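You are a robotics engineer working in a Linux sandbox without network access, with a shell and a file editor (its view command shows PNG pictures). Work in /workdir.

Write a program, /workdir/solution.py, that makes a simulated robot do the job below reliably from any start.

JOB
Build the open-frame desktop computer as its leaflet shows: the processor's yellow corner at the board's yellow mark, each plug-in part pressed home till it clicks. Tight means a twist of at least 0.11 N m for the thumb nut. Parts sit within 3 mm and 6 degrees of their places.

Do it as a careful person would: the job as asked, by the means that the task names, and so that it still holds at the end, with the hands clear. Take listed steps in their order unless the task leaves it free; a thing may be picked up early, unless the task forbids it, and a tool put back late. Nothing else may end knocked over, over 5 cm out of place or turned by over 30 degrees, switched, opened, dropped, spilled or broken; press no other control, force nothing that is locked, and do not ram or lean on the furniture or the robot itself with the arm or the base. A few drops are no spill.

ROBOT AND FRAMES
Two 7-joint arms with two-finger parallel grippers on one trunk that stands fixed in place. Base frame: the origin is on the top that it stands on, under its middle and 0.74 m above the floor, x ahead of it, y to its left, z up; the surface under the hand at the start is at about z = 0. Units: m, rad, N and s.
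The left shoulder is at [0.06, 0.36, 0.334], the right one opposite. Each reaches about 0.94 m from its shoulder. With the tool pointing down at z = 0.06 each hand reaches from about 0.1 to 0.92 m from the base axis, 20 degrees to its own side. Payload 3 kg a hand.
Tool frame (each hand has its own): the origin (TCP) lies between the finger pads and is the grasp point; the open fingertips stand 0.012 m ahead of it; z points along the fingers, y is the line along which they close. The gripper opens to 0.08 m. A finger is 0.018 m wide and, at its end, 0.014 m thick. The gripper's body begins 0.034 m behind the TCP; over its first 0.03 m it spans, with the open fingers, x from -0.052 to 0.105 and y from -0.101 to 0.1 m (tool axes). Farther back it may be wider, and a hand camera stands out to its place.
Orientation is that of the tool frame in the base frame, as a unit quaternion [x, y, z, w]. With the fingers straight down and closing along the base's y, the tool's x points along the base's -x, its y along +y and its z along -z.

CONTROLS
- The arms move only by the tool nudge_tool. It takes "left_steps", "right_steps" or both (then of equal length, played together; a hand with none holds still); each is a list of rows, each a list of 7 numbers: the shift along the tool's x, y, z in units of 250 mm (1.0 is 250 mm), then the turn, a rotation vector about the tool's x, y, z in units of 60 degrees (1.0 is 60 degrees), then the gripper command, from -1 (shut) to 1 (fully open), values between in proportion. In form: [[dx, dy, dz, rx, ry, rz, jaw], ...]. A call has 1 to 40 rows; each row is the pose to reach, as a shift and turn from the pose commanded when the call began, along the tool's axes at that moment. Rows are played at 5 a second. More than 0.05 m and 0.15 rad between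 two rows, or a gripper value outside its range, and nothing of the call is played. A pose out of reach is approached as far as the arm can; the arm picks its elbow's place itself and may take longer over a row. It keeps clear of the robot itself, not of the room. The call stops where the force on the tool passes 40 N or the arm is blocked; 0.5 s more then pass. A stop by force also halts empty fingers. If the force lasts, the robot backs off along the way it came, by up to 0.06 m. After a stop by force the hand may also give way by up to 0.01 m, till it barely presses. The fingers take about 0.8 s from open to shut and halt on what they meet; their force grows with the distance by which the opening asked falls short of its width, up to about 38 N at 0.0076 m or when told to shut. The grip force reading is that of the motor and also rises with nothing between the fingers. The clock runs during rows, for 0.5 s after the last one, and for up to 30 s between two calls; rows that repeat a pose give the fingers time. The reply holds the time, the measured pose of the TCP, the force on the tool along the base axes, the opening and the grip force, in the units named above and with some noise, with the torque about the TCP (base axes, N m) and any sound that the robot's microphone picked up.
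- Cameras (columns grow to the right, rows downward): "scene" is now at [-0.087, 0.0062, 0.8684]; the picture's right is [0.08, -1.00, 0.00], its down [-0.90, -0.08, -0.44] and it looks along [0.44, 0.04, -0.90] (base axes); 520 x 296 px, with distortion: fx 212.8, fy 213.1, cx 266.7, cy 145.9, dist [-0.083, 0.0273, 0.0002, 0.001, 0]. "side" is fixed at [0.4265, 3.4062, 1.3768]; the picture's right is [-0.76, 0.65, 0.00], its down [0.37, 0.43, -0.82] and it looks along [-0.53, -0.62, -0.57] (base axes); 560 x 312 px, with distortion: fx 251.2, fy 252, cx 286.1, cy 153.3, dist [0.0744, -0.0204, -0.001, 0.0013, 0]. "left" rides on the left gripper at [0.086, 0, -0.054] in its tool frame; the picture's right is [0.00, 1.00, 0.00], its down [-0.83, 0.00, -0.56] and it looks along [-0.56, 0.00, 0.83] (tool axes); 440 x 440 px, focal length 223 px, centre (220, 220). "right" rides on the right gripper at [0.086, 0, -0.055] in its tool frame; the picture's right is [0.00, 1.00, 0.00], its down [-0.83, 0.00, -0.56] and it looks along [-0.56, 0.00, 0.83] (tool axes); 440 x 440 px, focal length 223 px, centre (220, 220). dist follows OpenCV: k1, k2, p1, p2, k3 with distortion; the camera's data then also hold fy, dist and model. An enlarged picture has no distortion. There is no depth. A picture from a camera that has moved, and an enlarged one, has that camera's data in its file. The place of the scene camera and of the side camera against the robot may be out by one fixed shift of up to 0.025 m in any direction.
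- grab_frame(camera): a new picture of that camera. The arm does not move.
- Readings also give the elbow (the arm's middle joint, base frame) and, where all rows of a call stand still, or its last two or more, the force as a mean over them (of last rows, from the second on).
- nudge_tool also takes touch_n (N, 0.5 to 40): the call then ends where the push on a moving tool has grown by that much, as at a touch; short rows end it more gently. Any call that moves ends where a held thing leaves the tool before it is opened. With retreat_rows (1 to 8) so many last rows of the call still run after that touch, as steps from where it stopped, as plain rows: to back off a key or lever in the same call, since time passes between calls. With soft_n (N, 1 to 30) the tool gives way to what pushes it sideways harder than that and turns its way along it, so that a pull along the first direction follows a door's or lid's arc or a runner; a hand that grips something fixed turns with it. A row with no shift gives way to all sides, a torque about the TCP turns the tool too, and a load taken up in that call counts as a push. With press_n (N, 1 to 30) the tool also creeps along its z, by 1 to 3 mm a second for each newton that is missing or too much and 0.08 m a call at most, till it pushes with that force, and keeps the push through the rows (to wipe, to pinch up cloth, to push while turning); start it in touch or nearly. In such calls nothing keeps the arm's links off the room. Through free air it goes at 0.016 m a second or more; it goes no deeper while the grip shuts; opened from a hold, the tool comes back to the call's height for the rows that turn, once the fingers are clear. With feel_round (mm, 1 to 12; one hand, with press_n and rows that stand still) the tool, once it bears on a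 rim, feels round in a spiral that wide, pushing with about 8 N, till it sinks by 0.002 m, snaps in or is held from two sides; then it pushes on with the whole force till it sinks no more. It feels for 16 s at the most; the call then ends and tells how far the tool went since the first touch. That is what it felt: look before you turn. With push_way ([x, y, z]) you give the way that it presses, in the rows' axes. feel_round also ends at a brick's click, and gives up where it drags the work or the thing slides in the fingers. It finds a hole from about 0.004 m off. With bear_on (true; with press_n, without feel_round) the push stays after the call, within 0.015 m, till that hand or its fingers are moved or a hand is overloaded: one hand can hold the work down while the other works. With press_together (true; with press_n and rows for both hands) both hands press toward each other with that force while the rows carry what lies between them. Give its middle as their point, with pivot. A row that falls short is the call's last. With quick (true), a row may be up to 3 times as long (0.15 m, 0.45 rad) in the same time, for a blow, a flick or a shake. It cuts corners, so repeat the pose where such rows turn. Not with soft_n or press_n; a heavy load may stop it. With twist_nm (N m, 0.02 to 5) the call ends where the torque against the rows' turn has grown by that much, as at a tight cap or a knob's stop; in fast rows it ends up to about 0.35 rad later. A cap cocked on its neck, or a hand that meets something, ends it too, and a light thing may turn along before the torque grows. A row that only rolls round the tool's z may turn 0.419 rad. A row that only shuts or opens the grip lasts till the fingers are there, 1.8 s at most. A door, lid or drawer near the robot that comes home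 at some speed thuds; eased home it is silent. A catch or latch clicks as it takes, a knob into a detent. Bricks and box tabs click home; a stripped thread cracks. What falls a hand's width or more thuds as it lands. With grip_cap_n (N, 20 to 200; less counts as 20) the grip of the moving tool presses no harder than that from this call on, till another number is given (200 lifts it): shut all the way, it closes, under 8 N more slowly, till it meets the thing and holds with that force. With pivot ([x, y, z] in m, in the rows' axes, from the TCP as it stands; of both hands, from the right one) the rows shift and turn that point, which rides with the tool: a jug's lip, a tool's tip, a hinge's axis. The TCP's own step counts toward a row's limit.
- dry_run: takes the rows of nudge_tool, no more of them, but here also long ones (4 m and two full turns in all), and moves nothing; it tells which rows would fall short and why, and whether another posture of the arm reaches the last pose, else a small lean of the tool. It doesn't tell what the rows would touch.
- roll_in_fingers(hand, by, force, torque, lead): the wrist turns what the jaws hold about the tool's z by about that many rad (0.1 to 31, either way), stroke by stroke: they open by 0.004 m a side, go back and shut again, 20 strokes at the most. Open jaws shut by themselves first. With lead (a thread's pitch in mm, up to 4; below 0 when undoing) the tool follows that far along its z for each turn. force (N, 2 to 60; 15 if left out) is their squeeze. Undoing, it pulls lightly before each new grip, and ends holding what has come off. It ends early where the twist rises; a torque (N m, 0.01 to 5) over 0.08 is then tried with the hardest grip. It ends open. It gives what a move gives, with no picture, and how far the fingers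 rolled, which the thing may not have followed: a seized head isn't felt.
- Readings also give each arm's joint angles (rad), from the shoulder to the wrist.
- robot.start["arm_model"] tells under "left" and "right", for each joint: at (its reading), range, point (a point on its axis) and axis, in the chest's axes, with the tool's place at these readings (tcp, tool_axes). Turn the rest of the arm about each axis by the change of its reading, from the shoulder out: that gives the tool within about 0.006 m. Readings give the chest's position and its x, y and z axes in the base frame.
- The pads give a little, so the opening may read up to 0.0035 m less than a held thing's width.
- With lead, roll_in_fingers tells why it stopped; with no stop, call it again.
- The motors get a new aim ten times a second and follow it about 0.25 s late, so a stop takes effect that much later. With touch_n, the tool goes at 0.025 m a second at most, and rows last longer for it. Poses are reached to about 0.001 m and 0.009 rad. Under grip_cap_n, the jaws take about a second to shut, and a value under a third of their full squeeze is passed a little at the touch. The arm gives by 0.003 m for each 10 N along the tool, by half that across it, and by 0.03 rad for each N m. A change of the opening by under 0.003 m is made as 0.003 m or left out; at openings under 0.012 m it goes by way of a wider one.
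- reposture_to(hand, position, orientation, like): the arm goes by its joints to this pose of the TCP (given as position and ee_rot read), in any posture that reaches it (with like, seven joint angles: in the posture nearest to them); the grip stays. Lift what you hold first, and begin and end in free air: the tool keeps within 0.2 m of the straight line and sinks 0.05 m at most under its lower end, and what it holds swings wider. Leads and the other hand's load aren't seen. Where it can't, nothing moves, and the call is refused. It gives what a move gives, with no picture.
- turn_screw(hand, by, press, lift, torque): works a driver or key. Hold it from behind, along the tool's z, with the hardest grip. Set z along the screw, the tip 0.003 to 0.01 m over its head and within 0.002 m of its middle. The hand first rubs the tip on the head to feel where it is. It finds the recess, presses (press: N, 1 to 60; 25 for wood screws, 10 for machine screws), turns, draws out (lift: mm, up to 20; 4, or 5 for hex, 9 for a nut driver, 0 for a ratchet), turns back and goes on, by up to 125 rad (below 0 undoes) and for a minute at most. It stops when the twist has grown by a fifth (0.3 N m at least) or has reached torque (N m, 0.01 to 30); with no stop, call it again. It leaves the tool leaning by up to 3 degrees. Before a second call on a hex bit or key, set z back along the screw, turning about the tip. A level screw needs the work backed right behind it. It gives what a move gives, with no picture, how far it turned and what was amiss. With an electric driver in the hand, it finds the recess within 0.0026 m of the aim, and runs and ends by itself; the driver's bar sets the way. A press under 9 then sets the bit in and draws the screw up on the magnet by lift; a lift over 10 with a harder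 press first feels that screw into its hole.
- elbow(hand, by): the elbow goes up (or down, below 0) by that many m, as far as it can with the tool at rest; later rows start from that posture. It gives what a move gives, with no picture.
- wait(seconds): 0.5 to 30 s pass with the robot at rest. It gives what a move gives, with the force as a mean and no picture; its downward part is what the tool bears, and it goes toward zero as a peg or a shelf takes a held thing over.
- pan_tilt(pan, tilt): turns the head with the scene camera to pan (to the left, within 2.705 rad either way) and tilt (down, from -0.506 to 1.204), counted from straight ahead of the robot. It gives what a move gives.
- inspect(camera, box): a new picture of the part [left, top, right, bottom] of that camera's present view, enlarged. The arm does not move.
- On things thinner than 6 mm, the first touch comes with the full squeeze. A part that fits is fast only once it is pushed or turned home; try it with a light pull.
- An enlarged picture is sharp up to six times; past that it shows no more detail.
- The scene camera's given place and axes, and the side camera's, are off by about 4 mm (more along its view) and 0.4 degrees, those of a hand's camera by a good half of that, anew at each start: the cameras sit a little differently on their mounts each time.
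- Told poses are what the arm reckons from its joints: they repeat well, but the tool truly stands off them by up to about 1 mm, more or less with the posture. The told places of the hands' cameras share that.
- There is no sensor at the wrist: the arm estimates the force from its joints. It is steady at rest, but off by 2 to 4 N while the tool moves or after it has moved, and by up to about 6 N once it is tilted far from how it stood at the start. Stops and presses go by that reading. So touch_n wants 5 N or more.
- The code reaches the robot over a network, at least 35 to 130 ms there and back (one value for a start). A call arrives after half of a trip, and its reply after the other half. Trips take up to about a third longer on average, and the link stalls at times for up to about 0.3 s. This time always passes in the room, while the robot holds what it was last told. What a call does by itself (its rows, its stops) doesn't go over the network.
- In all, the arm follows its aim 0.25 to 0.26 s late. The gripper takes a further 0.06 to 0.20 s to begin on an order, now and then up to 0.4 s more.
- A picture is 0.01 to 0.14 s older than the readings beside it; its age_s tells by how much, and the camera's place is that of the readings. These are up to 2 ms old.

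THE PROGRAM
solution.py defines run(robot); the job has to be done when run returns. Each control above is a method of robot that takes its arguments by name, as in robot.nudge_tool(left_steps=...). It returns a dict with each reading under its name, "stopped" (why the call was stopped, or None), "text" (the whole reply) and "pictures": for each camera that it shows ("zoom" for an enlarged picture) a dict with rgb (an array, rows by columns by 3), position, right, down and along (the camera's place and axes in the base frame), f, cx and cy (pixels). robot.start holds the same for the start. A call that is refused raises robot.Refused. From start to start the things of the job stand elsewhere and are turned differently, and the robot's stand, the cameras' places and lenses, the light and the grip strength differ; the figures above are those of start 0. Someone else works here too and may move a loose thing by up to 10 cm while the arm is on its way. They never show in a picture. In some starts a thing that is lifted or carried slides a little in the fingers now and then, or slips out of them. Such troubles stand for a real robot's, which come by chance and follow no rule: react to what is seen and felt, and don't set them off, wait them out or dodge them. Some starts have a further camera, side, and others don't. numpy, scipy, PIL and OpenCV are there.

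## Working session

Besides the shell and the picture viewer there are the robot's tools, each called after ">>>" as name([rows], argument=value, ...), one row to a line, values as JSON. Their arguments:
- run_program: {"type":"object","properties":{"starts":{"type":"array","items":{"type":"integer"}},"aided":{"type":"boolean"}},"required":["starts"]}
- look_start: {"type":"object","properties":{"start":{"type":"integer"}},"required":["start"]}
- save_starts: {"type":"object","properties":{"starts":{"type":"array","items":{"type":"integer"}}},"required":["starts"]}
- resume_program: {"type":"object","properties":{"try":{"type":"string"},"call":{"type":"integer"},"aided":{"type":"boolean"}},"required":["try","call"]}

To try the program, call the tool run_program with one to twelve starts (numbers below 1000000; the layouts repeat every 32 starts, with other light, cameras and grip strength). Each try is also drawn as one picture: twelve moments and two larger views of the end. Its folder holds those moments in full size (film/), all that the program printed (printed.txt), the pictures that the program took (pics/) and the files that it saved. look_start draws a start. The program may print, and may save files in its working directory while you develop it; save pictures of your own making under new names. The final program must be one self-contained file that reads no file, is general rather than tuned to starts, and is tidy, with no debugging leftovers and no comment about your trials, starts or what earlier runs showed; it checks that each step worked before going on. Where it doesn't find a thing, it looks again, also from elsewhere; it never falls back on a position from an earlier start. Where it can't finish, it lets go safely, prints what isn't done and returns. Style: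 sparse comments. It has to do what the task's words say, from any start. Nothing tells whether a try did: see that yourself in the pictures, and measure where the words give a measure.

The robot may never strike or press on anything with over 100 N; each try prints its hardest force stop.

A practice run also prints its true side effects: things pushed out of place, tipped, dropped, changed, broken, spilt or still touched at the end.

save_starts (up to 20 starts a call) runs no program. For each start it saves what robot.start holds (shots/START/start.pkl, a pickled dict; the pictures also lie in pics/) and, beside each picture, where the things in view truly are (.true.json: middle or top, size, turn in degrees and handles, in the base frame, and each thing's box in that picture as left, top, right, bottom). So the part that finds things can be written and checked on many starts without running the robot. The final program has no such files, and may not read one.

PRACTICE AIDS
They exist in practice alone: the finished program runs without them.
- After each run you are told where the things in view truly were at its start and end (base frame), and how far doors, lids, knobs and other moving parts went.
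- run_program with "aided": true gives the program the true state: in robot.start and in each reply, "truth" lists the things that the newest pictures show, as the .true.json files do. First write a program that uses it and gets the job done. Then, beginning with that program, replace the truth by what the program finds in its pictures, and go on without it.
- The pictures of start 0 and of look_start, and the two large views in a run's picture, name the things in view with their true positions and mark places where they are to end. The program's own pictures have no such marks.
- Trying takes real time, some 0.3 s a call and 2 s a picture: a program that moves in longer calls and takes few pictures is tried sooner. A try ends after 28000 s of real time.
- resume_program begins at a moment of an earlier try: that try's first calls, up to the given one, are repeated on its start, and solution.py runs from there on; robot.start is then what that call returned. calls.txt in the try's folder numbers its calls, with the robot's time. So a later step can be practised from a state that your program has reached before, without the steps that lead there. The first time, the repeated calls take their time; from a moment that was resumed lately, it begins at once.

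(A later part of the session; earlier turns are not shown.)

```bash
cd /workdir && cat dev/p5_bench.py dev/p6_grip.py dev/p7_job.py
```

```text
# ---------------------------------------------------------------- what is where

LOOSE = {CARD: 1, FAN: 1, DRIVE: 1, PAD: 1, PROCESSOR: 1, SINK: 1, BUTTON: 1, NUT: 4, SPACER: 4}


class Thing:
    """A part at a pose; it rides with the thing or arm that it is `on`."""

    def __init__(self, part, T, on=None):
        self.part, self.local, self.on = part, T, on
        self.fitted, self.refused = False, []

    @property
    def T(self):
        return self.local if self.on is None else self.on.T @ self.local

    @property
    def middle(self):
        return apply(self.T, self.part.shape.middle)

    @property
    def points(self):
        return apply(self.T, self.part.shape.points)

    def put(self, T, on):
        self.local, self.on = T if on is None else inv(on.T) @ T, on


def turned(T, about, **angles):
    return pose(*about, **angles) @ pose(*-np.asarray(about)) @ T


class Bench:
    def __init__(self, robot):
        self.robot, self.things, self.room = robot, [], []
        self.arms = [Arm(robot, side, self) for side in ('left', 'right')]
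        self.arms[0].other, self.arms[1].other = self.arms[::-1]
        self.bounds = np.array([(-120.0, -760.0), (760.0, 760.0)])
        self.frame = self.board = self.holder = None

    def add(self, part, T, on=None):
        self.things.append(Thing(part, T, on))
        return self.things[-1]

    def standing(self, *but):
        return [(thing.part.shape, thing.T) for thing in self.things if thing not in but and not isinstance(thing.on, Arm)]

    def boxes(self):
        return [(T @ pose(*shape.middle), shape.half) for shape, T in self.standing() if shape not in (LEAFLET.shape, FOOTING.shape)]

    def dress(self, views, *but):
        """Tells the views what stands in them, leaving out what is to be looked for."""
        for view in views:
            view.others = self.standing(*but, *view.moving) + [pair for key, pair in view.moving.items() if key not in but]
        return views

    def use(self, arm):
        arm.other.park()

    # ---- the first look round

    def head_view(self, frame):
        picture = self.robot.inspect(camera='scene', box=frame)['pictures']['zoom']
        return View(picture, camera_pose(picture))

    def overview(self):
        """The head camera gives the walls and the three big things."""
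        self.room = [(pose(1200, 0, 0), np.array([560, 2000, 2000])), (pose(0, -1020, 0), np.array([2000, 500, 2000]))]
        for arm in self.arms:
            arm.calibrate()
        self.add(FOOTING, pose())
        for pan, tilt in (0, 1.05), (0.12, 0.95), (-0.12, 1.15):
            self.robot.pan_tilt(pan=pan, tilt=tilt)
            near, wide = self.head_view([105, 70, 415, 246]), self.head_view([40, 0, 480, 250])
            found = {part: self.big_thing(part, near) for part in (FRAME, BOARD, STOCKED)}
            leaflet = search(LEAFLET.shape, [pose(540, 0, 0, rz=-90)], [wide], grid((160, 260, 0), 6),
                             (8, 8, 15, 0.5, 0.5, 1), 'any', 6)
            log('overview', [(p.name, round(s, 2), show(T)) for p, (s, T) in found.items()], leaflet.score, show(leaflet.T))  #dbg
            if min(score for score, _ in found.values()) > 0.35 and leaflet.score > 0.45:
                break
        else:
            raise Trouble('the frame, the board, the card holder or the leaflet was not found')
        wide.others = [(LEAFLET.shape, leaflet.T)]
        mat = search(MAT.shape, [shifted(leaflet.T, 180)], [wide], grid((60, 60, 0), 6), (8, 8, 15, 0.1, 0.1, 0.5), 'any', 6)
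        self.frame, self.board = self.add(FRAME, found[FRAME][1]), self.add(BOARD, found[BOARD][1])
        self.holder = self.add(HOLDER, found[STOCKED][1])
        for part, T in IN_HOLDER:
            self.add(part, T, self.holder)
        self.leaflet = self.add(LEAFLET, pose(*leaflet.T[:2, 3], rz=-90))
        self.mat = pose(*mat.T[:2, 3])
        self.furnish()

    def big_thing(self, part, view):
        sight = Sight(view)
        T = TopView(sight, 5, self.bounds).matches(part, pose(), 1)[0][1]
        T[2, 3] = BOARD_ON_STAND if part is BOARD else 0
        fits = [refine(part.shape, T @ pose(rz=turn), [view], (8, 8, 0.1, 0.1, 0.1, 3), 'table', reach=(6, 4, 3, 2))
                for turn in (0, 90, 180, 270)]
        return max(((fit.score + 0.5 * sight.painted(part.shape, fit.T)[0], fit.T) for fit in fits), key=lambda pair: pair[0])

    def furnish(self):
        """The walls stand behind the leaflet and along the mat's right edge; the bench's far left is taken."""
        foot, y = self.leaflet.T[0, 3], self.mat[1, 3]
        self.room = [(pose(foot + 675, 0, 0), np.array([500, 2000, 2000])), (pose(0, y - 1122, 0), np.array([2000, 500, 2000])),
                     (pose(0, y + 1120, 0), np.array([2000, 500, 200])),
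                     (pose(*self.leaflet.T[:2, 3], ry=27) @ pose(60, 0, 148), np.array([62, 212, 152]))]
        self.bounds = np.array([(-60, y - 630), (foot + 180, y + 610)])

    def shift_all(self, x, y):
        for thing in self.frame, self.board, self.holder, self.leaflet:
            thing.put(shifted(thing.T, x, y), None)
        self.mat = shifted(self.mat, x, y)
        self.furnish()

    def sweep(self, phase=0):
        """Pictures from above that cover the bench."""
        (x0, y0), (x1, y1) = self.bounds
        views = []
        for arm in self.arms:
            self.use(arm)
            side = np.sign(arm.home[1, 3])
            rows = [y for y in np.linspace(y0 + 150, y1 - 150, 5 + phase % 2) if (y * side > 0) == True]
            for k, y in enumerate(sorted(rows, key=abs)):
                for x in np.linspace(x0 + 170, x1 - 230, 2 + phase % 2)[::1 if k % 2 else -1]:
                    for pull in 0.4, 0.6, 0.8:
                        eye = np.r_[(1 - pull) * np.array([x, y]) + pull * np.array([340, 250 * side]), 470 - 40 * (phase % 3)]
                        if arm.go(hand_looking(eye, (x, y, 0), 25 * (phase % 3 and (-1) ** phase))):
                            views.append(arm.look(2.0))
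                            break
        return views

    def look_down(self, place, height=430.0, span=200.0, turn=0.0):
        """A picture from above that takes in `span` round the place."""
        for arm in sorted(self.arms, key=lambda arm: abs(norm(arm.chain.points[0, :2] - place[:2]) - 400)):
            self.use(arm)
            for pull in 0.1, 0.35, 0.6, 0.85:
                eye = np.r_[(1 - pull) * place[:2] + pull * np.array([340, 0.55 * arm.home[1, 3]]), height]
                if arm.go(hand_looking(eye, place, turn)):
                    return [arm.look(np.clip(0.98 * norm(eye - place) / span, 1, 6))]
        return []

    def survey(self):
        views = self.dress(self.look_down(self.frame.middle), self.frame)
        fit = search(FRAME.shape, [self.frame.T], views, grid((39, 39, 0), 3), (5, 5, 0.1, 0.05, 0.05, 2), 'table', 3)
        if fit.score > 0.4:
            self.shift_all(*(fit.T[:2, 3] - self.frame.T[:2, 3]))
        views = self.sweep()
        for thing, shape in (self.frame, FRAME.shape), (self.board, BOARD.shape), (self.holder, STOCKED.shape):
            self.dress(views, thing, *(t for t in self.things if t.on is thing))
            fit = search(shape, [thing.T], views, grid((15, 15, 0), 3), (5, 5, 0.1, 0.05, 0.05, 2), 'table', 3)
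            log('survey', thing.part.name, round(fit.score, 2), show(fit.T), show(thing.T))  #dbg
            thing.put(fit.T, None)
        self.gather(views, LOOSE)

    def gather(self, views, wanted, fallen=False, least=0.6, shunned=()):
        """Adds the loose parts that the views show, the big ones first."""
        tops = [TopView(Sight(view), 2, self.bounds) for view in self.dress(views)]
        added = []
        for part, count in wanted.items():
            rests = part.rests + part.fallen * fallen
            leads = [lead for top in tops for lead in spot(top, part, rests, 4 if part.turns else 8, 65 if fallen else 16)]
            for score, T in sorted(leads, key=lambda lead: -lead[0]):
                middle = apply(T, part.shape.middle)
                if (score > least and sum(thing.part is part for thing in added) < count and not self.taken(part, middle)
                        and all(norm(middle - place) > 8 for place in shunned)):
                    added.append(self.add(part, T))
                    log('found', part.name, round(score, 2), show(T))  #dbg
        return added

    def taken(self, part, middle):
        for thing in self.things:
            if thing.part.body is not None and thing.part is not BOARD or thing.part is PAD and part is not PROCESSOR:
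                above = apply(inv(thing.T), (*middle[:2], thing.middle[2]))
                if not isinstance(thing.on, Arm) and (np.abs(above - thing.part.shape.middle) < thing.part.shape.half + 3).all():
                    return True
        return False


# ---------------------------------------------------------------- choosing a grip

class Seat:
    """Where a part belongs on its `base`. It meets the base `mouth` above there, and stands by itself from `stands` down."""

    def __init__(self, part, base, T, mouth, stands=0.0, push=0.0):
        self.part, self.base, self.local, self.mouth, self.stands, self.push = part, base, T, mouth, stands, push

    @property
    def T(self):
        return self.base.T @ self.local


class Grip:
    """The tool's pose in the part's frame; the fingertips reach `depth` past the face that they come from."""

    def __init__(self, T, width, depth, cost):
        self.T, self.width, self.depth, self.cost = T, width, depth, cost


def grips(part, way, tilts=(0,)):
    """Grips that come along `way`, one of the part's axes."""
    body, found = part.body, []
    size, middle, down = body[:, 1] - body[:, 0], body.mean(1), np.abs(way).argmax()
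    for across, sign in itertools.product({0, 1, 2} - {down}, (1, -1)):
        if size[across] > 68 or (down == 2 and part.turns != 1 and sign < 0) or (down == 2 and part.turns in (0, 4) and across == 0):
            continue
        T = np.eye(4)
        T[:3, 1], T[:3, 2] = sign * np.eye(3)[across], way
        T[:3, 0] = np.cross(T[:3, 1], T[:3, 2])
        length = size[3 - down - across]
        depths = sorted({min(d, size[down] - 0.3) for d in (3.3, 4.5, 6, 8, 11, 14, 18, 22)})
        offsets = [0] if down == 2 and not part.turns else np.linspace(-1, 1, 9 if length > 45 else 5) * max(length / 2 - 9, 2 if down == 2 else 12)
        for depth, offset, tilt in itertools.product(depths, offsets, tilts):
            G = T.copy()
            G[:3, 3] = middle + way * (depth - size[down] / 2) + offset * T[:3, 0]
            overlap = min(18, length, length / 2 + 9 - abs(offset))
            cost = 7 / depth + 3 * (1 - overlap / min(18, length)) + abs(offset) / 25 + abs(tilt) / 12 + size[across] / 100
            found.append(Grip(G @ pose(ry=tilt) @ pose(z=-12), size[across], depth, cost))
    return sorted(found, key=lambda grip: grip.cost)


def equals(part, T):
    """The poses that leave the part looking as it does at T."""
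    return [T @ pose(rz=turn) for turn in np.arange(0, 360, 360 / (part.turns or 24))]


def room_for(tool, opening, things):
    hand = hand_shape(round(2 * opening) / 2)
    return min(clearance(hand, tool, things), 0.8 + apply(tool, hand.points)[:, 2].min())


def tightness(room):
    return np.inf if room < 0.3 else 1.5 / (room + 0.3)


class Planner:
    def __init__(self, bench, thing):
        self.bench, self.thing, self.efforts = bench, thing, {}
        self.things = bench.standing(thing)

    def effort(self, arm, T):
        key = arm, tuple(np.round(T[:3, 3] / 30)), tuple(np.round(T[:3, :3].ravel() * 3))
        if key not in self.efforts:
            space = Space(arm.chain, self.bench.room, [], ())
            self.efforts[key] = 0.4 * arm.posture(T, space, False, abs(T[2, 2]) < 0.8)[0]
        return self.efforts[key]

    def taking(self, tool, grip):
        """The cost of taking the thing with the tool there, and how far to open for it."""
        if any(gap(tool, T)[0] < 3 and gap(tool, T)[1] < 10 for T in self.thing.refused):
            return np.inf, None
        options = []
        for extra in 16, 10, 6:
            opening = max(12, min(80, grip.width + extra))
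            room = room_for(tool, opening, self.things)
            options.append((tightness(room) + 4 / extra, opening))
            if room > 3:
                break
        return min(options)

    def setting(self, tool, grip, seat):
        """The cost of setting the thing down with the tool there, and how far above its seat to let go."""
        options = [(np.inf, 0.0)]
        for rise in np.unique(np.linspace(0, seat.stands, 3)):
            above = shifted(tool, z=rise)
            room = min(room_for(above, opening, self.things) for opening in (grip.width, max(12, grip.width + 4)))
            options.append((tightness(room) + (0.7 + rise / 3 if rise else 0), rise))
            if room > 2:
                break
        return min(options)

    def easiest(self, arm, options):
        """Of (cost, extra, tool) options, the best once the arm's effort is counted."""
        best = np.inf, None, None
        for cost, extra, tool in sorted(options, key=lambda option: option[0] + awkward(option[2])):
            if cost + awkward(tool) >= best[0]:
                break
            best = min(best, (cost + awkward(tool) + self.effort(arm, tool), extra, tool), key=lambda option: option[0])
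        return best

    def direct(self, seat, arms):
        """One hand takes the thing from above and sets it in: (cost, arm, grip, opening, tool at the thing)."""
        part, best = self.thing.part, (np.inf,)
        for grip in grips(part, np.array([0, 0, -1.0])):
            if grip.cost + 0.5 >= best[0]:
                break
            ends = [(*self.setting(T @ grip.T, grip, seat), T @ grip.T) for T in equals(part, seat.T)]
            if grip.cost + min(end[0] for end in ends) >= best[0]:
                continue
            starts = [(*self.taking(T @ grip.T, grip), T @ grip.T) for T in equals(part, self.thing.T)]
            for arm in arms:
                start, end = self.easiest(arm, starts), self.easiest(arm, ends)
                if grip.cost + start[0] + end[0] < best[0]:
                    best = grip.cost + start[0] + end[0], arm, grip, *start[1:]
        return best


def awkward(tool):
    return 0.1 * (1 + tool[0, 0])


# ---------------------------------------------------------------- the job

class Lost(Exception):
    """The part is not where it was thought to be."""


def world_axes(part, T):
    return pose(*apply(T, part.shape.middle))


class Job:
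    def __init__(self, robot):
        self.robot, self.bench = robot, Bench(robot)

    # ---- looking closely

    def viewpoint(self, arm, tool, height):
        """Goes to a place above and beside the pose that is `height` short of the tool's."""
        self.bench.use(arm)
        space = arm.space()
        q = arm.posture(tool, space, False)[1]
        if q is None:
            return False
        near, options = tool @ pose(z=-height), []
        for k, (x, y) in enumerate([(-60, 0), (-35, 40), (-35, -40), (0, 50), (0, -50), (45, 0), (0, 0)]):
            free, above, angles = arm.lifted(near @ pose(x, y), q, space, 20)
            options.append((min(free, 15) - k / 2, above, angles))
            if free > 14:
                break
        free, above, q = max(options, key=lambda option: option[0])
        return np.isfinite(free) and arm.go(above, q)

    def come_near(self, arm, near):
        return arm.glide(shifted(near, z=max(0.0, arm.aim[2, 3] - near[2, 3])), near)

    def locate(self, thing, views, reach):
        """Corrects the pose of a part that is not in the hand."""
        part, T, middle = thing.part, thing.T, thing.middle
        self.bench.dress(views, thing)
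        spin = 0 if part.turns == 0 and abs(T[2, 2]) > 0.9 else min(4.0, 150 / part.radius)
        axes, shifts = pose(*middle), grid((reach, reach, 1.5), 1.5)
        fit = search(part.shape, [turned(T, middle, rz=k * spin) for k in ((0, -1, 1) if spin else (0,))], views, shifts,
                     (3, 3, 1, 0.3, 0.3, spin), 'table', 1.5, axes)
        log('locate', part.name, fit.score, show(fit.T), 'moved', untwist(inv(axes) @ fit.T @ inv(T) @ axes))  #dbg
        dump('loc', self.robot, views, part.shape, T, fit.T)  #dbg
        if fit.score > 0.4:
            thing.put(fit.T, thing.on)
        return fit.score > 0.4

    def regard(self, arm):
        """Corrects the pose of the held part."""
        thing = arm.held
        shape, T = thing.part.shape, thing.T
        views = self.bench.dress([arm.frame_on(thing.points, 6)], thing)
        fit = refine(shape, T, views, (0.5, 0.5, 0.5, 0.5, 1, 0.5), 'any', arm.T)
        free = refine(shape, fit.T, views, (5, 1, 5, 1, 5, 1), 'any', arm.T)
        log('regard', thing.part.name, fit.score, untwist(inv(arm.T) @ fit.T @ inv(thing.local)), free.score, untwist(inv(arm.T) @ free.T @ inv(thing.local)))  #dbg
        dump('held', self.robot, views, shape, T, fit.T)  #dbg
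        thing.put(fit.T, arm)
        return fit.score > 0.35

    # ---- taking and setting

    def take(self, thing, seat):
        for _ in range(5):
            plan = Planner(self.bench, thing).direct(seat, self.bench.arms)
            if not np.isfinite(plan[0]):
                raise Trouble(f'no grip on the {thing.part.name}')
            cost, arm, grip, opening, tool = plan
            log('plan', thing.part.name, cost, arm.side, 'grip', show(grip.T), 'depth', grip.depth, 'open', opening, show(tool))  #dbg
            thing.put(tool @ inv(grip.T), thing.on)
            back = pose(z=-grip.depth - 18)
            arm.open_to(max(opening, 50))
            if not self.viewpoint(arm, tool, grip.depth + 18):
                thing.refused.append(tool)
                continue
            views = [arm.frame_on(thing.points, 14)]
            if not self.locate(thing, views, 9):
                raise Lost
            self.come_near(arm, thing.T @ grip.T @ back)
            if not self.locate(thing, views + [arm.frame_on(thing.points, 8)], 3):
                raise Lost
            tool = thing.T @ grip.T
            arm.open_to(opening)
            arm.move(tool @ pose(z=-grip.depth - 6), tool, touch_n=7)
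            log('at grip', untwist(inv(tool) @ arm.T))  #dbg
            arm.open_to(0)
            log('width', arm.width, 'for', grip.width, untwist(inv(tool) @ arm.T))  #dbg
            thing.put(thing.T, arm)
            thing.local[1, 3] = inv(grip.T)[1, 3]
            arm.move(arm.aim @ pose(z=-30), touch_n=25)
            arm.rise()
            self.regard(arm)
            return arm

    def align(self, arm, seat):
        thing, base = arm.held, seat.base
        planner = Planner(self.bench, thing)
        grip = Grip(inv(thing.local), arm.width + 1, 0, 0)
        ends = [(*planner.setting(T @ grip.T, grip, seat), T @ grip.T) for T in equals(thing.part, seat.T)]
        _, rise, tool = planner.easiest(arm, ends)
        seat.local = inv(base.T) @ tool @ thing.local
        points = apply(seat.T, thing.part.shape.points)
        self.viewpoint(arm, tool, seat.mouth + 18)
        views = [arm.frame_on(points, 45)]
        self.come_near(arm, shifted(tool, z=seat.mouth + 18))
        views.append(arm.frame_on(points, 45))
        self.bench.dress(views, base)
        fit = search(base.part.shape, [base.T], views, grid((6, 6, 0), 1.5), (3, 3, 1, 0.1, 0.1, 1), 'table', 1.5, pose(*seat.T[:3, 3]))
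        log('base', fit.score, untwist(inv(seat.T) @ fit.T @ seat.local), 'rise', rise)  #dbg
        dump('base', self.robot, views, base.part.shape, base.T, fit.T)  #dbg
        base.put(fit.T, base.on)
        self.regard(arm)
        return rise

    def tool_at(self, arm, seat, rise):
        return shifted(seat.T, z=rise) @ inv(arm.held.local)

    def offset(self, arm, seat):
        return untwist(inv(seat.T) @ arm.held.T)

    def let_go(self, arm, seat):
        thing = arm.held
        arm.open_to(max(12, arm.width + 6))
        thing.put(seat.T, seat.base)
        thing.fitted = True
        arm.move(arm.aim @ pose(z=-45), step=12)
        arm.rise()
```

```bash
cd /workdir && cat dev/dev.py dev/m1.py sh.py; cat dev/off.py; ls runs
```

```text
import pickle, time, traceback, json, base64
np.set_printoptions(suppress=True, precision=2, linewidth=200)
LOG = open('log.txt', 'w')
PARTS = {k: v for k, v in globals().items() if isinstance(v, Part)}
def log(*a):
    print(*[round(float(x), 2) if isinstance(x, (float, np.floating)) else ','.join('%.1f' % v for v in x) if isinstance(x, np.ndarray) and x.ndim == 1 else x for x in a], file=LOG, flush=True)
def show(T):
    return np.r_[T[:3, 3], Rotation.from_matrix(T[:3, :3]).as_euler('xyz', degrees=True)]
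class Spy:
    def __init__(s, robot):
        s.r = robot; s.start = robot.start; s.Refused = robot.Refused; s.n = 0; s.full = open('full.txt', 'w'); s.t = 0; s.t0 = time.time()
    def __getattr__(s, name):
        def f(**kw):
            s.n += 1
            brief = {k: (np.round(v[-1], 3).tolist(), len(v)) if k.endswith('_steps') else v for k, v in kw.items()}
            try: r = getattr(s.r, name)(**kw)
            except s.Refused as e:
                log('#%d' % s.n, name, 'REFUSED', e); print('#%d' % s.n, name, brief, 'REFUSED', e, file=s.full, flush=True); raise
            print('#%d' % s.n, name, brief, '\n' + r['text'], file=s.full, flush=True)
            s.t = r.get('t', s.t)
            if name == 'inspect': pass
            else:
                extra = [l for l in r['text'].split('\n') if l and not l.startswith(('t:', 'left_', 'right_', 'chest', 'head pan', 'left joints allow', 'right joints allow', 'stops so far'))]
                side = kw.get('hand') or ('left' if 'left_steps' in kw else 'right')
                opts = {k: v for k, v in kw.items() if not k.endswith('_steps') and k not in ('hand', 'position', 'orientation', 'like')}
                if (extra or set(opts) - {'touch_n', 'pan', 'tilt'} or r['stopped']) and side + '_position' in r:
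                    log('#%d' % s.n, name, opts, 'z %.1f F' % (1000 * r[side + '_position'][2]), np.array(r[side + '_contact_force']), 'Mz', r[side + '_moment'][2], 'w %.1f' % (1000 * r[side + '_grip_width']), ' | '.join(extra).replace('the force on the tool changed by as much as was asked', 'TOUCH').replace("; the commanded pose now lies on the row's line, as far along as the tool got", ' (on line)'))
            return r
        return f
def checkpoint(job, label):
    import io, sys, types
    def plain(o, memo):
        if isinstance(o, Spy): return ('@', 'robot')
        if isinstance(o, Part): return ('@', [k for k, v in PARTS.items() if v is o][0])
        if type(o).__name__ in ('Thing', 'Arm', 'Bench', 'Job', 'Chain', 'Seat', 'Grip'):
            if id(o) not in memo:
                memo[id(o)] = None; memo[id(o)] = (type(o).__name__, {k: plain(v, memo) for k, v in o.__dict__.items()})
            return ('#', id(o))
        if isinstance(o, list): return [plain(x, memo) for x in o]
        if isinstance(o, tuple): return ('()', [plain(x, memo) for x in o])
        if isinstance(o, dict): return ('{}', [(plain(k, memo), plain(v, memo)) for k, v in o.items()])
        if isinstance(o, View): return None
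        return o
    memo = {}; root = plain(job, memo)
    pickle.dump((job.robot.n, root, memo), open('ck_%s.pk' % label, 'wb'))
    log('== checkpoint', label, 'call', job.robot.n, 't', job.robot.t, 'real %.0f' % (time.time() - job.robot.t0))
def restore(data, robot):
    n, root, memo = pickle.loads(data); made = {k: object.__new__(globals()[c]) for k, (c, _) in memo.items()}
    def back(o):
        if isinstance(o, list): return [back(x) for x in o]
        if isinstance(o, tuple):
            t, v = o
            return (robot if v == 'robot' else PARTS[v]) if t == '@' else made[v] if t == '#' else tuple(back(x) for x in v) if t == '()' else {back(a): back(b) for a, b in v}
        return o
    for k, (c, d) in memo.items(): made[k].__dict__.update({a: back(b) for a, b in d.items()})
    robot.n = n
    return back(root)
def dump(tag, robot, views, shape, T0, T):
    names = {id(p.shape): k for k, p in PARTS.items()}
    def name(sh): return names.get(id(sh)) or [(s.points, s.paint) for s in sh.solids]
    pickle.dump(dict(shape=name(shape), T0=T0, T=T, views=[dict(rgb=v.rgb, f=v.f, c=v.c, T=v.T, others=[(name(s), X) for s, X in v.others]) for v in views]), open('%03d_%s.pk' % (robot.n, tag), 'wb'))
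def simple(job,thing,seat):
    arm=job.take(thing,seat); job.align(arm,seat)
    arm.move(job.tool_at(arm,seat,seat.mouth+8),job.tool_at(arm,seat,seat.mouth+2),step=8); log('offset',job.offset(arm,seat))
    arm.move(job.tool_at(arm,seat,-4),touch_n=7); log('offset',job.offset(arm,seat))
    return arm
def run(robot):
    robot=Spy(robot)
    try:
        job=Job(robot); b=job.bench
        b.overview(); b.survey()
        checkpoint(job,'survey')
        for A in b.arms:
            b.use(A); p=apply(b.frame.T,(0,-135,0)); A.go(hand_down(p[0],p[1],75,90)); A.move(hand_down(p[0],p[1],8,90),touch_n=6); log('mat',A.T[2,3]); A.move(hand_down(p[0],p[1],75,90))
        for (x,y),t in zip(STUDS,[t for t in b.things if t.part is SPACER]):
            s=Seat(SPACER,b.frame,pose(x,y,11),27); job.let_go(simple(job,t,s),s)
        checkpoint(job,'spacers')
        s=Seat(BOARD,b.frame,pose(0,0,28),13); job.let_go(simple(job,b.board,s),s)
        T=b.board.T; b.board.put(T,None); b.frame.put(b.frame.T,b.board)
        checkpoint(job,'board')
        t=[t for t in b.things if t.part is NUT][0]; s=Seat(NUT,b.board,pose(76,76,0),10)
        simple(job,t,s)
        checkpoint(job,'nut')
    except Exception: log(traceback.format_exc()); print('EXC')
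"""sh.py RUN pattern... : overlays of dumped fits -> v/a.png"""
import sys; sys.path.insert(0,'dev')
from off import *
ims=[]
for pat in sys.argv[2:]:
    for f in sorted(glob.glob(f'runs/{sys.argv[1]}/{pat}*.pk')):
        sh,T0,T,vs,n=case(f)
        for v in vs:
            im=overlay(v,[(sh,T)],1.0).copy(); cv2.putText(im,os.path.basename(f)[:-3],(2,14),0,.5,(255,255,0),1); ims.append(im)
sheet(ims,'v/a.png',min(4,len(ims)),.9 if len(ims)>6 else 1)
import json,glob,os,sys,numpy as np,cv2
from scipy.spatial.transform import Rotation as Rot
def load(f):
    j=json.load(open(f[:-4]+'.json')); j['rgb']=cv2.imread(f)[:,:,::-1].copy(); j['file']=f
    for k in('position','right','down','along'): j[k]=np.array(j[k])
    return j
def camRT(c):
    M=np.c_[c['right'],c['down'],c['along']]; U,_,V=np.linalg.svd(M); return U@V,c['position']
def session(d):
    f=sorted(glob.glob(d+'/pics/*_zoom.png')); tags=[l.split()[1:4] for l in open(d+'/printed.txt') if l.startswith('VIEW')]
    S={}
    for a,t in zip(f,tags): 
        c=load(a); c['tag']=t; S.setdefault(t[0],[]).append(c)
    return S
def sheet(ims,out,cols,scale=1):
    ims=[cv2.resize(i,None,fx=scale,fy=scale,interpolation=cv2.INTER_CUBIC if scale>1 else cv2.INTER_AREA) if scale!=1 else i for i in ims]
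    h=max(i.shape[0] for i in ims);w=max(i.shape[1] for i in ims);r=(len(ims)+cols-1)//cols
    M=np.zeros((r*h,cols*w,3),np.uint8)
    for k,i in enumerate(ims): M[k//cols*h:k//cols*h+i.shape[0],k%cols*w:k%cols*w+i.shape[1]]=i if i.ndim==3 else i[...,None]
    cv2.imwrite(out,M[:,:,::-1])
def gam(im,g=.6):
    x=im/255.; x=x/max(np.percentile(x,99.5),.2); return (np.clip(x,0,1)**g*255).astype(np.uint8)
for _f in ('p0_base','p1_fit','p2_parts','p2_find','dbg'):
    if os.path.exists(f'/workdir/dev/{_f}.py'): exec(open(f'/workdir/dev/{_f}.py').read())
np.set_printoptions(suppress=True,precision=3,linewidth=170)
def camT(c):
    T=np.eye(4); T[:3,:3],p=camRT(c); T[:3,3]=p*1000; return T
def ortho(view,T,x0,x1,y0,y1,res=.15,gridmm=10,g=.6):
    xs=np.arange(x0,x1,res); ys=np.arange(y1,y0,-res); X,Y=np.meshgrid(xs,ys)
    uv=view.project(apply(T,np.stack([X,Y,0*X],-1))).astype(np.float32)
    im=cv2.remap(gam(view.rgb,g),uv,None,cv2.INTER_CUBIC)
    if gridmm:
        ov=im.copy()
        for x in np.arange(np.ceil(x0/gridmm)*gridmm,x1,gridmm):
            u=int(round((x-x0)/res)); cv2.line(ov,(u,0),(u,im.shape[0]),(0,255,255),1); cv2.putText(im,'%d'%x,(u+2,12),0,.4,(255,255,0),1)
        for y in np.arange(np.ceil(y0/gridmm)*gridmm,y1,gridmm):
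            v=int(round((y1-y)/res)); cv2.line(ov,(0,v),(im.shape[1],v),(0,255,255),1); cv2.putText(im,'%d'%y,(2,v-2),0,.4,(255,255,0),1)
        im=cv2.addWeighted(im,.75,ov,.25,0)
    return im
def bind(shape):
    """per sample: solid, vertex a, vertex b, t"""
    out=[]
    for s in shape.samples:
        so=shape.solids[int(s[14])]; best=None
        for a,b,n1,n2 in so.edges:
            if np.allclose(n1,s[6:9]) and np.allclose(n2,s[9:12]):
                t=(s[:3]-a)@(b-a)/((b-a)@(b-a))
                if -1e-6<=t<=1+1e-6 and norm(a+t*(b-a)-s[:3])<1e-5: best=(a,b,t);break
        a,b,t=best
        out.append((int(s[14]),norm(so.points-a,axis=1).argmin(),norm(so.points-b,axis=1).argmin(),t))
    return out
def bundle(build,par,pics,T,C=None,sigC=(1e-4,)*6,sigT=(3,3,3,1,1,2),sigD=(.4,.4,.4,.08,.08,.08),ground='table',reach=(1.5,1.5,1,1,.7,.7,.5,.5,.4,.4),sigP=2.,fixed=(),D=None,step=1.5,others=None):
    """T: part pose; C: camera correction; D: per-view deviation"""
    C=np.eye(4) if C is None else C; par=dict(par); names=[k for k in par if k not in fixed]; par0=dict(par)
    views=[View(c,c['T'] if 'T' in c else camT(c),c.get('others',())) for c in pics]; told=[v.T for v in views]
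    D=np.zeros((len(pics),6)) if D is None else D.copy(); totC=np.zeros(6); totT=np.zeros(6); n=len(names)
    for span in reach:
        sh=Shape(build(par),step)
        off=np.cumsum([0]+[len(s.points) for s in sh.solids])
        ia=np.zeros(len(sh.samples),int); ib=ia.copy(); tt=np.zeros(len(ia))
        for i,so in enumerate(sh.solids):
            m=np.flatnonzero(sh.samples[:,14]==i)
            if not len(m): continue
            A=np.array([e[0] for e in so.edges]);B=np.array([e[1] for e in so.edges]); P=sh.samples[m,:3]
            t=np.clip(((P[:,None]-A)*(B-A)).sum(-1)/np.maximum(((B-A)**2).sum(-1),1e-12),0,1); d=norm(A+t[...,None]*(B-A)-P[:,None],axis=-1); e=d.argmin(1)
            tt[m]=t[np.arange(len(m)),e]
            ia[m]=off[i]+norm(so.points[None]-A[e][:,None],axis=-1).argmin(1); ib[m]=off[i]+norm(so.points[None]-B[e][:,None],axis=-1).argmin(1)
        dV=[(np.vstack([s.points for s in build({**par,k:par[k]+.01})])-sh.points)/.01 for k in names]
        sh.samples=np.c_[sh.samples,np.arange(len(ia))]
        Js=[];R=[]
        for i,v in enumerate(views):
            v.T=told[i]@C@twist(D[i])
            o=Outline(sh,T,v,ground,most=3000)
            if len(o.uv)<4: continue
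            px=max(2.,span*np.median(o.scale)); st=max(1.,round(px/6)); offs,found=peaks(o,int(np.ceil(px/st)),st)
            J=np.zeros((len(offs),n+12+6*len(views))); ids=o.samples[:,15].astype(int)
            for k in range(n):
                d=dV[k][ia[ids]]*(1-tt[ids,None])+dV[k][ib[ids]]*tt[ids,None]
                if d.any(): J[:,k]=((v.project(apply(T,o.points+.01*d))-o.uv)*o.across).sum(1)/.01
            J[:,n:n+6]=o.slopes(T,T); Jc=-o.slopes(T,v.T); J[:,n+6:n+12]=Jc; J[:,n+12+6*i:n+18+6*i]=Jc
            Js.append(J);R.append(np.c_[offs,found,o.weight,np.full(len(offs),px)])
        J=np.vstack(Js);offs,found,wt,px=np.vstack(R).T
        sig=np.maximum(np.r_[[sigP]*n,sigT,sigC,np.tile(sigD,len(views))],1e-4); tot=np.r_[[par[k]-par0[k] for k in names],totT,totC,D.ravel()]
        x=np.zeros(J.shape[1])
        for width in(1,.6,.4,.3):
            w=wt*found/(1+((offs-J@x)/(width*px))**2)**2/(.5*px)**2
            H=J.T*w@J+np.diag(sig**-2.); x=np.linalg.solve(H,J.T*w@offs-tot/sig**2)
        for k,nm in enumerate(names): par[nm]+=x[k]
        T=T@twist(x[n:n+6]); totT+=x[n:n+6]; C=C@twist(x[n+6:n+12]); totC+=x[n+6:n+12]; D+=x[n+12:].reshape(-1,6)
    sd=np.sqrt(np.diag(np.linalg.inv(H)))
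    print(' '.join('%s=%.2f%s'%(k,par[k],'?' if sd[i]>.15 else '') for i,k in enumerate(names)))
    print('T',show(T),'C',np.round(untwist(C),2),'score %.2f'%((wt*found*np.exp(-((offs-J@x)/(.6*px))**2)).sum()/wt.sum()))
    for i,v in enumerate(views): v.T=told[i]@C@twist(D[i])
    return par,T,C,D,views,Shape(build(par),step)
class P_(dict):
    __getattr__=dict.__getitem__
def slotp(name,x,y,a,b,h): return {name+'x':x,name+'y':y,name+'a':a,name+'b':b,name+'h':h}
def slotb(p,n,paint,z0=0,**k): return box(p[n+'x']-p[n+'a'],p[n+'x']+p[n+'a'],p[n+'y']-p[n+'b'],p[n+'y']+p[n+'b'],z0,p[n+'h'],paint,**k)
def survey(s):
    d=(glob.glob(f'/workdir/runs/00[89]_start{s}')+glob.glob(f'/workdir/runs/*_start{s}'))[0]
    f=sorted(glob.glob(d+'/pics/*_zoom.png')); T={}
    for l in json.load(open(d+'/truth.json')):
        for t in (l or []): T[(t['name'],tuple(t['centre']))]=t
    return [load(a) for a in f],list(T.values()),d
def pics(run):
    return {int(os.path.basename(f)[:3]):load(f) for f in sorted(glob.glob(f'/workdir/runs/{run}/pics/*_zoom.png'))}
import pickle
def case(f):
    d=pickle.load(open(f,'rb')); sh=lambda n: globals()[n].shape if isinstance(n,str) else Shape([Solid(p,c,weight=0) for p,c in n])
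    vs=[View(dict(rgb=v['rgb'],f=v['f'],cx=v['c'][0]+.5,cy=v['c'][1]+.5),v['T'],[(sh(n),X) for n,X in v['others']]) for v in d['views']]
    return sh(d['shape']),d['T0'],d['T'],vs,d['shape']
MOUNT = pose(86.0, 0, -54.5) @ pose(ry=-34.1) @ pose(rz=90)
def replay(run,use_fix=False):
    """call number -> picture dict with corrected pose T and tool pose"""
    import re,ast
    P=list(pics(run).values()); out={}; tool={}; fix={}; k=0
    for l in open(f'/workdir/runs/{run}/log.txt'):
        m=re.match(r'calibration (left|right) \[(.*?)\]',l)
        if m and use_fix: fix[m[1]]=pose(*-np.array(m[2].split(),float))
    for l in open(f'/workdir/runs/{run}/full.txt'):
        m=re.match(r'(left|right)_(position|ee_rot): (\[.*\])',l)
        if m:
            T=tool.setdefault(m[1],np.eye(4)); v=np.array(ast.literal_eval(m[3]))
            if m[2]=='position': T[:3,3]=1000*v
            else: T[:3,:3]=Rot.from_quat(v).as_matrix()
        m=re.match(r"#(\d+) inspect \{'camera': '(\w+)'",l)
        if m:
            c=P[k]; k+=1; c['T']=camT(c)
            if m[2] in tool: c['tool']=t=tool[m[2]].copy(); c['T']=t@fix.get(m[2],np.eye(4))@inv(t)@c['T']
            out[int(m[1])]=c
    return out
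002_start0
003_start0
004_start0
005_start0
006_start0
007_start0
008_start0
008_start1
008_start2
008_start3
008_start4
008_start5
008_start6
008_start7
009_start10
009_start11
009_start12
009_start13
009_start14
009_start15
009_start8
009_start9
010_start0
011_start0
012_start0
013_start0
013_start1
013_start2
013_start3
013_start4
013_start5
014_start0
014_start1
014_start3
015_start1
015_start2
015_start5
016_start0
```

```bash
cd /workdir && ls v start0/pics shots/0 shots/0/pics runs/016_start0 | head -120; cat runs/016_start0/log.txt | cut -c1-220 | tail -60
```

```text
runs/016_start0:
056_loc.pk
059_loc.pk
064_held.pk
070_base.pk
071_held.pk
082_loc.pk
085_loc.pk
091_held.pk
096_base.pk
097_held.pk
107_loc.pk
110_loc.pk
115_held.pk
121_base.pk
122_held.pk
133_loc.pk
136_loc.pk
141_held.pk
146_base.pk
147_held.pk
155_loc.pk
158_loc.pk
164_held.pk
171_base.pk
172_held.pk
180_loc.pk
183_loc.pk
188_held.pk
194_base.pk
195_held.pk
calls.txt
ck_board.pk
ck_nut.pk
ck_spacers.pk
ck_survey.pk
film
film.png
full.txt
log.txt
pics
printed.txt
solution.py

shots/0:
pics
start.pkl

shots/0/pics:
000_left.json
000_left.png
000_left.true.json
000_right.json
000_right.png
000_right.true.json
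000_scene.json
000_scene.png
000_scene.true.json
000_side.json
000_side.png
000_side.true.json

start0/pics:
000_left.json
000_left.png
000_right.json
000_right.png
000_scene.json
000_scene.png
000_side.json
000_side.png

v:
CR.pk
CR2.pk
a.png
b.png
board.pk
board2.pk
c.png
coarse.pk
det0.pk
det8.pk
offset [ 0.3   0.26  1.02  0.27  0.23 -0.11]
#150 nudge_tool {} z 30.7 F [0.3, -2.6, -0.6] M [0.17, 0.02, 0.17] w 17.0 stops so far: 1, the hardest at 40 N
#151 nudge_tool {} z 75.8 F [1.0, -0.6, -0.6] M [-0.01, -0.04, -0.01] w 17.0 stops so far: 1, the hardest at 40 N
== checkpoint spacers call 151 t 192.1 real 97
plan main board 1.57 left grip [-72.65, 2.4, 20.0, 180.0, 0.0, -90.0] depth 22 open 40.7 [351.69, 399.94, 42.95, -179.99, 0.0, 177.73]
#152 nudge_tool {} z 75.6 F [1.0, -0.5, -0.7] M [-0.04, -0.03, 0.0] w 50.0 stops so far: 1, the hardest at 40 N
#153 reposture_to {} z 103.5 F [0.5, -0.1, 1.1] M [-0.15, -0.04, 0.24] w 50.0 stops so far: 1, the hardest at 40 N
#154 reposture_to {} z 102.8 F [1.7, -0.3, -0.6] M [-0.06, 0.19, -0.03] w 50.0 stops so far: 1, the hardest at 40 N
locate main board 0.63 [346.37, 329.12, 23.67, -0.31, -0.38, -91.88] moved [ 0.03  1.78  0.7  -0.36  0.32  0.39]
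#156 reposture_to {} z 103.4 F [0.5, -0.3, -0.3] M [-0.11, 0.11, 0.19] w 50.0 stops so far: 1, the hardest at 40 N
#157 reposture_to {} z 83.1 F [0.1, -0.2, 0.7] M [-0.03, 0.01, 0.15] w 50.0 stops so far: 1, the hardest at 40 N
locate main board 0.56 [346.27, 329.46, 23.35, -0.13, -0.6, -91.93] moved [-0.13  0.39 -0.32 -0.22 -0.17 -0.05]
#159 nudge_tool {} z 83.0 F [0.0, -0.6, 0.6] M [0.01, -0.07, 0.07] w 41.1 stops so far: 1, the hardest at 40 N
#160 nudge_tool {'touch_n': 7} z 42.7 F [0.7, -0.7, 0.1] M [0.11, 0.06, 0.04] w 41.1 stops so far: 1, the hardest at 40 N
at grip [ 0.07 -0.09 -0.11 -0.13  0.09  0.02]
#161 nudge_tool {} z 42.7 F [0.6, -1.3, 0.3] M [0.13, 0.05, 0.03] w 24.8 stops so far: 1, the hardest at 40 N
width 24.8 for 24.7 [ 0.16 -0.2  -0.11 -0.13  0.09  0.02]
#162 nudge_tool {'touch_n': 25} z 73.0 F [0.8, -1.0, -3.5] M [0.25, 0.09, 0.15] w 24.8 stops so far: 1, the hardest at 40 N
#163 reposture_to {} z 212.6 F [0.1, -1.1, -3.3] M [-0.11, -0.02, 0.1] w 24.8 stops so far: 1, the hardest at 40 N
regard main board 0.59 [-0.07 -0.36  0.1  -0.03 -0.3  -0.09] 0.59 [-0.12 -0.38  0.16 -0.04 -0.39 -0.09]
#165 reposture_to {} z 95.7 F [0.9, -0.2, -2.5] M [0.07, 0.03, 0.12] w 24.8 stops so far: 1, the hardest at 40 N
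#166 reposture_to {} z 98.6 F [0.1, -1.0, -3.9] M [0.16, -0.06, 0.12] w 24.8 stops so far: 1, the hardest at 40 N
#167 reposture_to {} z 98.3 F [1.2, -1.1, -3.5] M [0.25, 0.21, 0.07] w 24.8 stops so far: 1, the hardest at 40 N
#169 reposture_to {} z 98.7 F [0.6, -0.6, -4.4] M [0.24, -0.15, 0.04] w 24.8 stops so far: 1, the hardest at 40 N
#170 reposture_to {} z 79.0 F [0.8, -0.8, -3.2] M [0.35, 0.05, 0.08] w 24.8 stops so far: 1, the hardest at 40 N
base 0.85 [ 0.22  0.97  0.29 -0.06  0.03  0.  ] rise 0.0
regard main board 0.61 [ 0.19  0.41 -0.14 -0.06 -0.2  -0.05] 0.61 [ 0.22  0.45 -0.2  -0.08 -0.22 -0.06]
#173 nudge_tool {} z 63.3 F [0.2, -0.6, -3.2] M [0.14, 0.04, 0.08] w 24.8 stops so far: 1, the hardest at 40 N
offset [-0.02  0.15 15.24  0.16 -0.13  0.04]
#174 nudge_tool {'touch_n': 7} z 48.7 F [-0.3, -2.0, -2.4] M [0.31, -0.03, -0.04] w 24.8 stops so far: 1, the hardest at 40 N | stopped in row 1 (left hand): TOUCH (on line)
offset [-0.23  0.82  0.78  0.27 -0.24  0.04]
#175 nudge_tool {} z 48.8 F [0.1, -1.5, -0.4] M [0.03, -0.02, -0.01] w 31.1 stops so far: 1, the hardest at 40 N
#176 nudge_tool {} z 93.7 F [0.0, -0.6, 0.0] M [0.02, 0.0, -0.02] w 31.1 stops so far: 1, the hardest at 40 N
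== checkpoint board call 176 t 224.4 real 119
plan thumb nut 2.49 left grip [0.0, 0.0, 15.6, 180.0, 0.0, 180.0] depth 6 open 32.0 [344.33, 470.53, 15.63, -180.0, 0.0, -179.99]
#177 nudge_tool {} z 93.5 F [-0.1, -0.6, 0.2] M [0.04, 0.0, 0.0] w 50.0 stops so far: 1, the hardest at 40 N
#178 reposture_to {} z 101.2 F [0.6, -0.6, 0.6] M [0.02, 0.08, 0.08] w 50.0 stops so far: 1, the hardest at 40 N
#179 reposture_to {} z 59.3 F [0.4, -1.3, 1.2] M [0.1, -0.04, 0.14] w 50.0 stops so far: 1, the hardest at 40 N
locate thumb nut 0.73 [344.06, 472.86, -1.97, -0.02, 0.07, 0.01] moved [-0.26  2.33 -2.   -0.02  0.07 -0.  ]
#181 reposture_to {} z 60.2 F [1.3, -0.6, 0.2] M [0.08, -0.09, -0.03] w 50.0 stops so far: 1, the hardest at 40 N
#182 reposture_to {} z 37.8 F [1.2, -1.1, -0.1] M [0.19, 0.19, 0.09] w 50.0 stops so far: 1, the hardest at 40 N
locate thumb nut 0.41 [343.55, 472.97, 0.4, 0.04, 0.05, 0.01] moved [-0.52  0.1   2.37  0.06 -0.02  0.  ]
#184 nudge_tool {} z 37.8 F [1.4, -0.9, 0.0] M [0.18, 0.15, 0.1] w 31.8 stops so far: 1, the hardest at 40 N
#185 nudge_tool {'touch_n': 7} z 16.3 F [0.6, -0.3, 0.4] M [0.0, 0.04, 0.12] w 31.8 stops so far: 1, the hardest at 40 N
at grip [ 0.26 -0.16 -0.3  -0.08  0.18  0.12]
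#186 nudge_tool {} z 16.2 F [0.8, -0.3, 0.4] M [0.0, 0.06, 0.11] w 14.1 stops so far: 1, the hardest at 40 N
width 14.1 for 16.0 [ 0.26 -0.16 -0.2  -0.08  0.18  0.12]
#187 nudge_tool {'touch_n': 25} z 45.8 F [0.8, -0.1, -1.3] M [0.02, -0.1, -0.07] w 14.1 stops so far: 1, the hardest at 40 N
regard thumb nut 0.79 [-0.95  0.16  0.42 -0.02 -0.65 -0.  ] 0.84 [-1.52  0.17  0.9   0.04 -1.33 -0.04]
#189 reposture_to {} z 88.7 F [1.0, -0.5, 0.1] M [-0.1, 0.2, -0.03] w 14.1 stops so far: 1, the hardest at 40 N
#190 reposture_to {} z 91.4 F [1.2, -0.5, -0.2] M [-0.16, 0.1, 0.1] w 14.1 stops so far: 1, the hardest at 40 N
#192 reposture_to {} z 91.4 F [0.9, -1.9, 0.5] M [0.19, 0.04, 0.08] w 14.1 stops so far: 1, the hardest at 40 N
#193 reposture_to {} z 72.6 F [1.0, -1.3, -0.6] M [0.12, 0.27, -0.02] w 14.1 stops so far: 1, the hardest at 40 N
base 0.22 [ 2.47 -2.26  0.2  -0.01 -0.01 -0.46] rise 0.0
regard thumb nut 0.77 [-0.33 -0.7   0.44  0.11 -0.46  0.02] 0.79 [-0.64 -0.7   0.74  0.03 -0.97  0.01]
#196 nudge_tool {} z 57.6 F [-0.3, -1.1, 0.1] M [0.09, 0.02, 0.16] w 14.1 stops so far: 1, the hardest at 40 N
offset [ 0.12 -0.26 12.34  0.08  0.13  0.06]
#197 nudge_tool {'touch_n': 7} z 53.7 F [-0.4, -0.8, 1.2] M [0.09, 0.05, 0.1] w 14.1 stops so far: 1, the hardest at 40 N | stopped in row 1 (left hand): TOUCH (on line)
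offset [-0.1  -0.04  8.44  0.08  0.13  0.06]
== checkpoint nut call 197 t 246.2 real 134
```

View /workdir/start0/pics/000_scene.png

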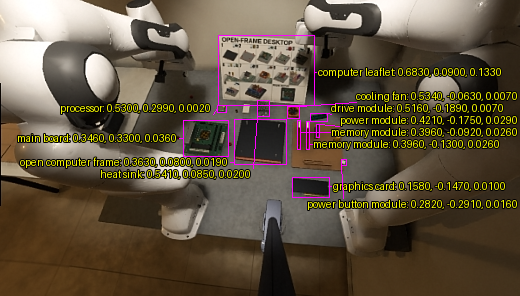

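```bash
cd /workdir && ls runs/002_start0/pics runs/003_start0/pics | head -60; cat runs/016_start0/printed.txt | head -40; ls v
```

```text
runs/002_start0/pics:
000_left.json
000_left.png
000_right.json
000_right.png
000_scene.json
000_scene.png
000_side.json
000_side.png
001_zoom.json
001_zoom.png
002_zoom.json
002_zoom.png
003_zoom.json
003_zoom.png
004_zoom.json
004_zoom.png
005_zoom.json
005_zoom.png
006_zoom.json
006_zoom.png
007_zoom.json
007_zoom.png
008_zoom.json
008_zoom.png
009_zoom.json
009_zoom.png

runs/003_start0/pics:
000_left.json
000_left.png
000_right.json
000_right.png
000_scene.json
000_scene.png
000_side.json
000_side.png
004_zoom.json
004_zoom.png
005_zoom.json
005_zoom.png
006_zoom.json
006_zoom.png
007_zoom.json
007_zoom.png
008_zoom.json
008_zoom.png
011_zoom.json
011_zoom.png
013_zoom.json
013_zoom.png
016_zoom.json
016_zoom.png
021_right.json
021_right.png
022_zoom.json
022_zoom.png
CR.pk
CR2.pk
a.png
b.png
board.pk
board2.pk
c.png
coarse.pk
det0.pk
det8.pk
```

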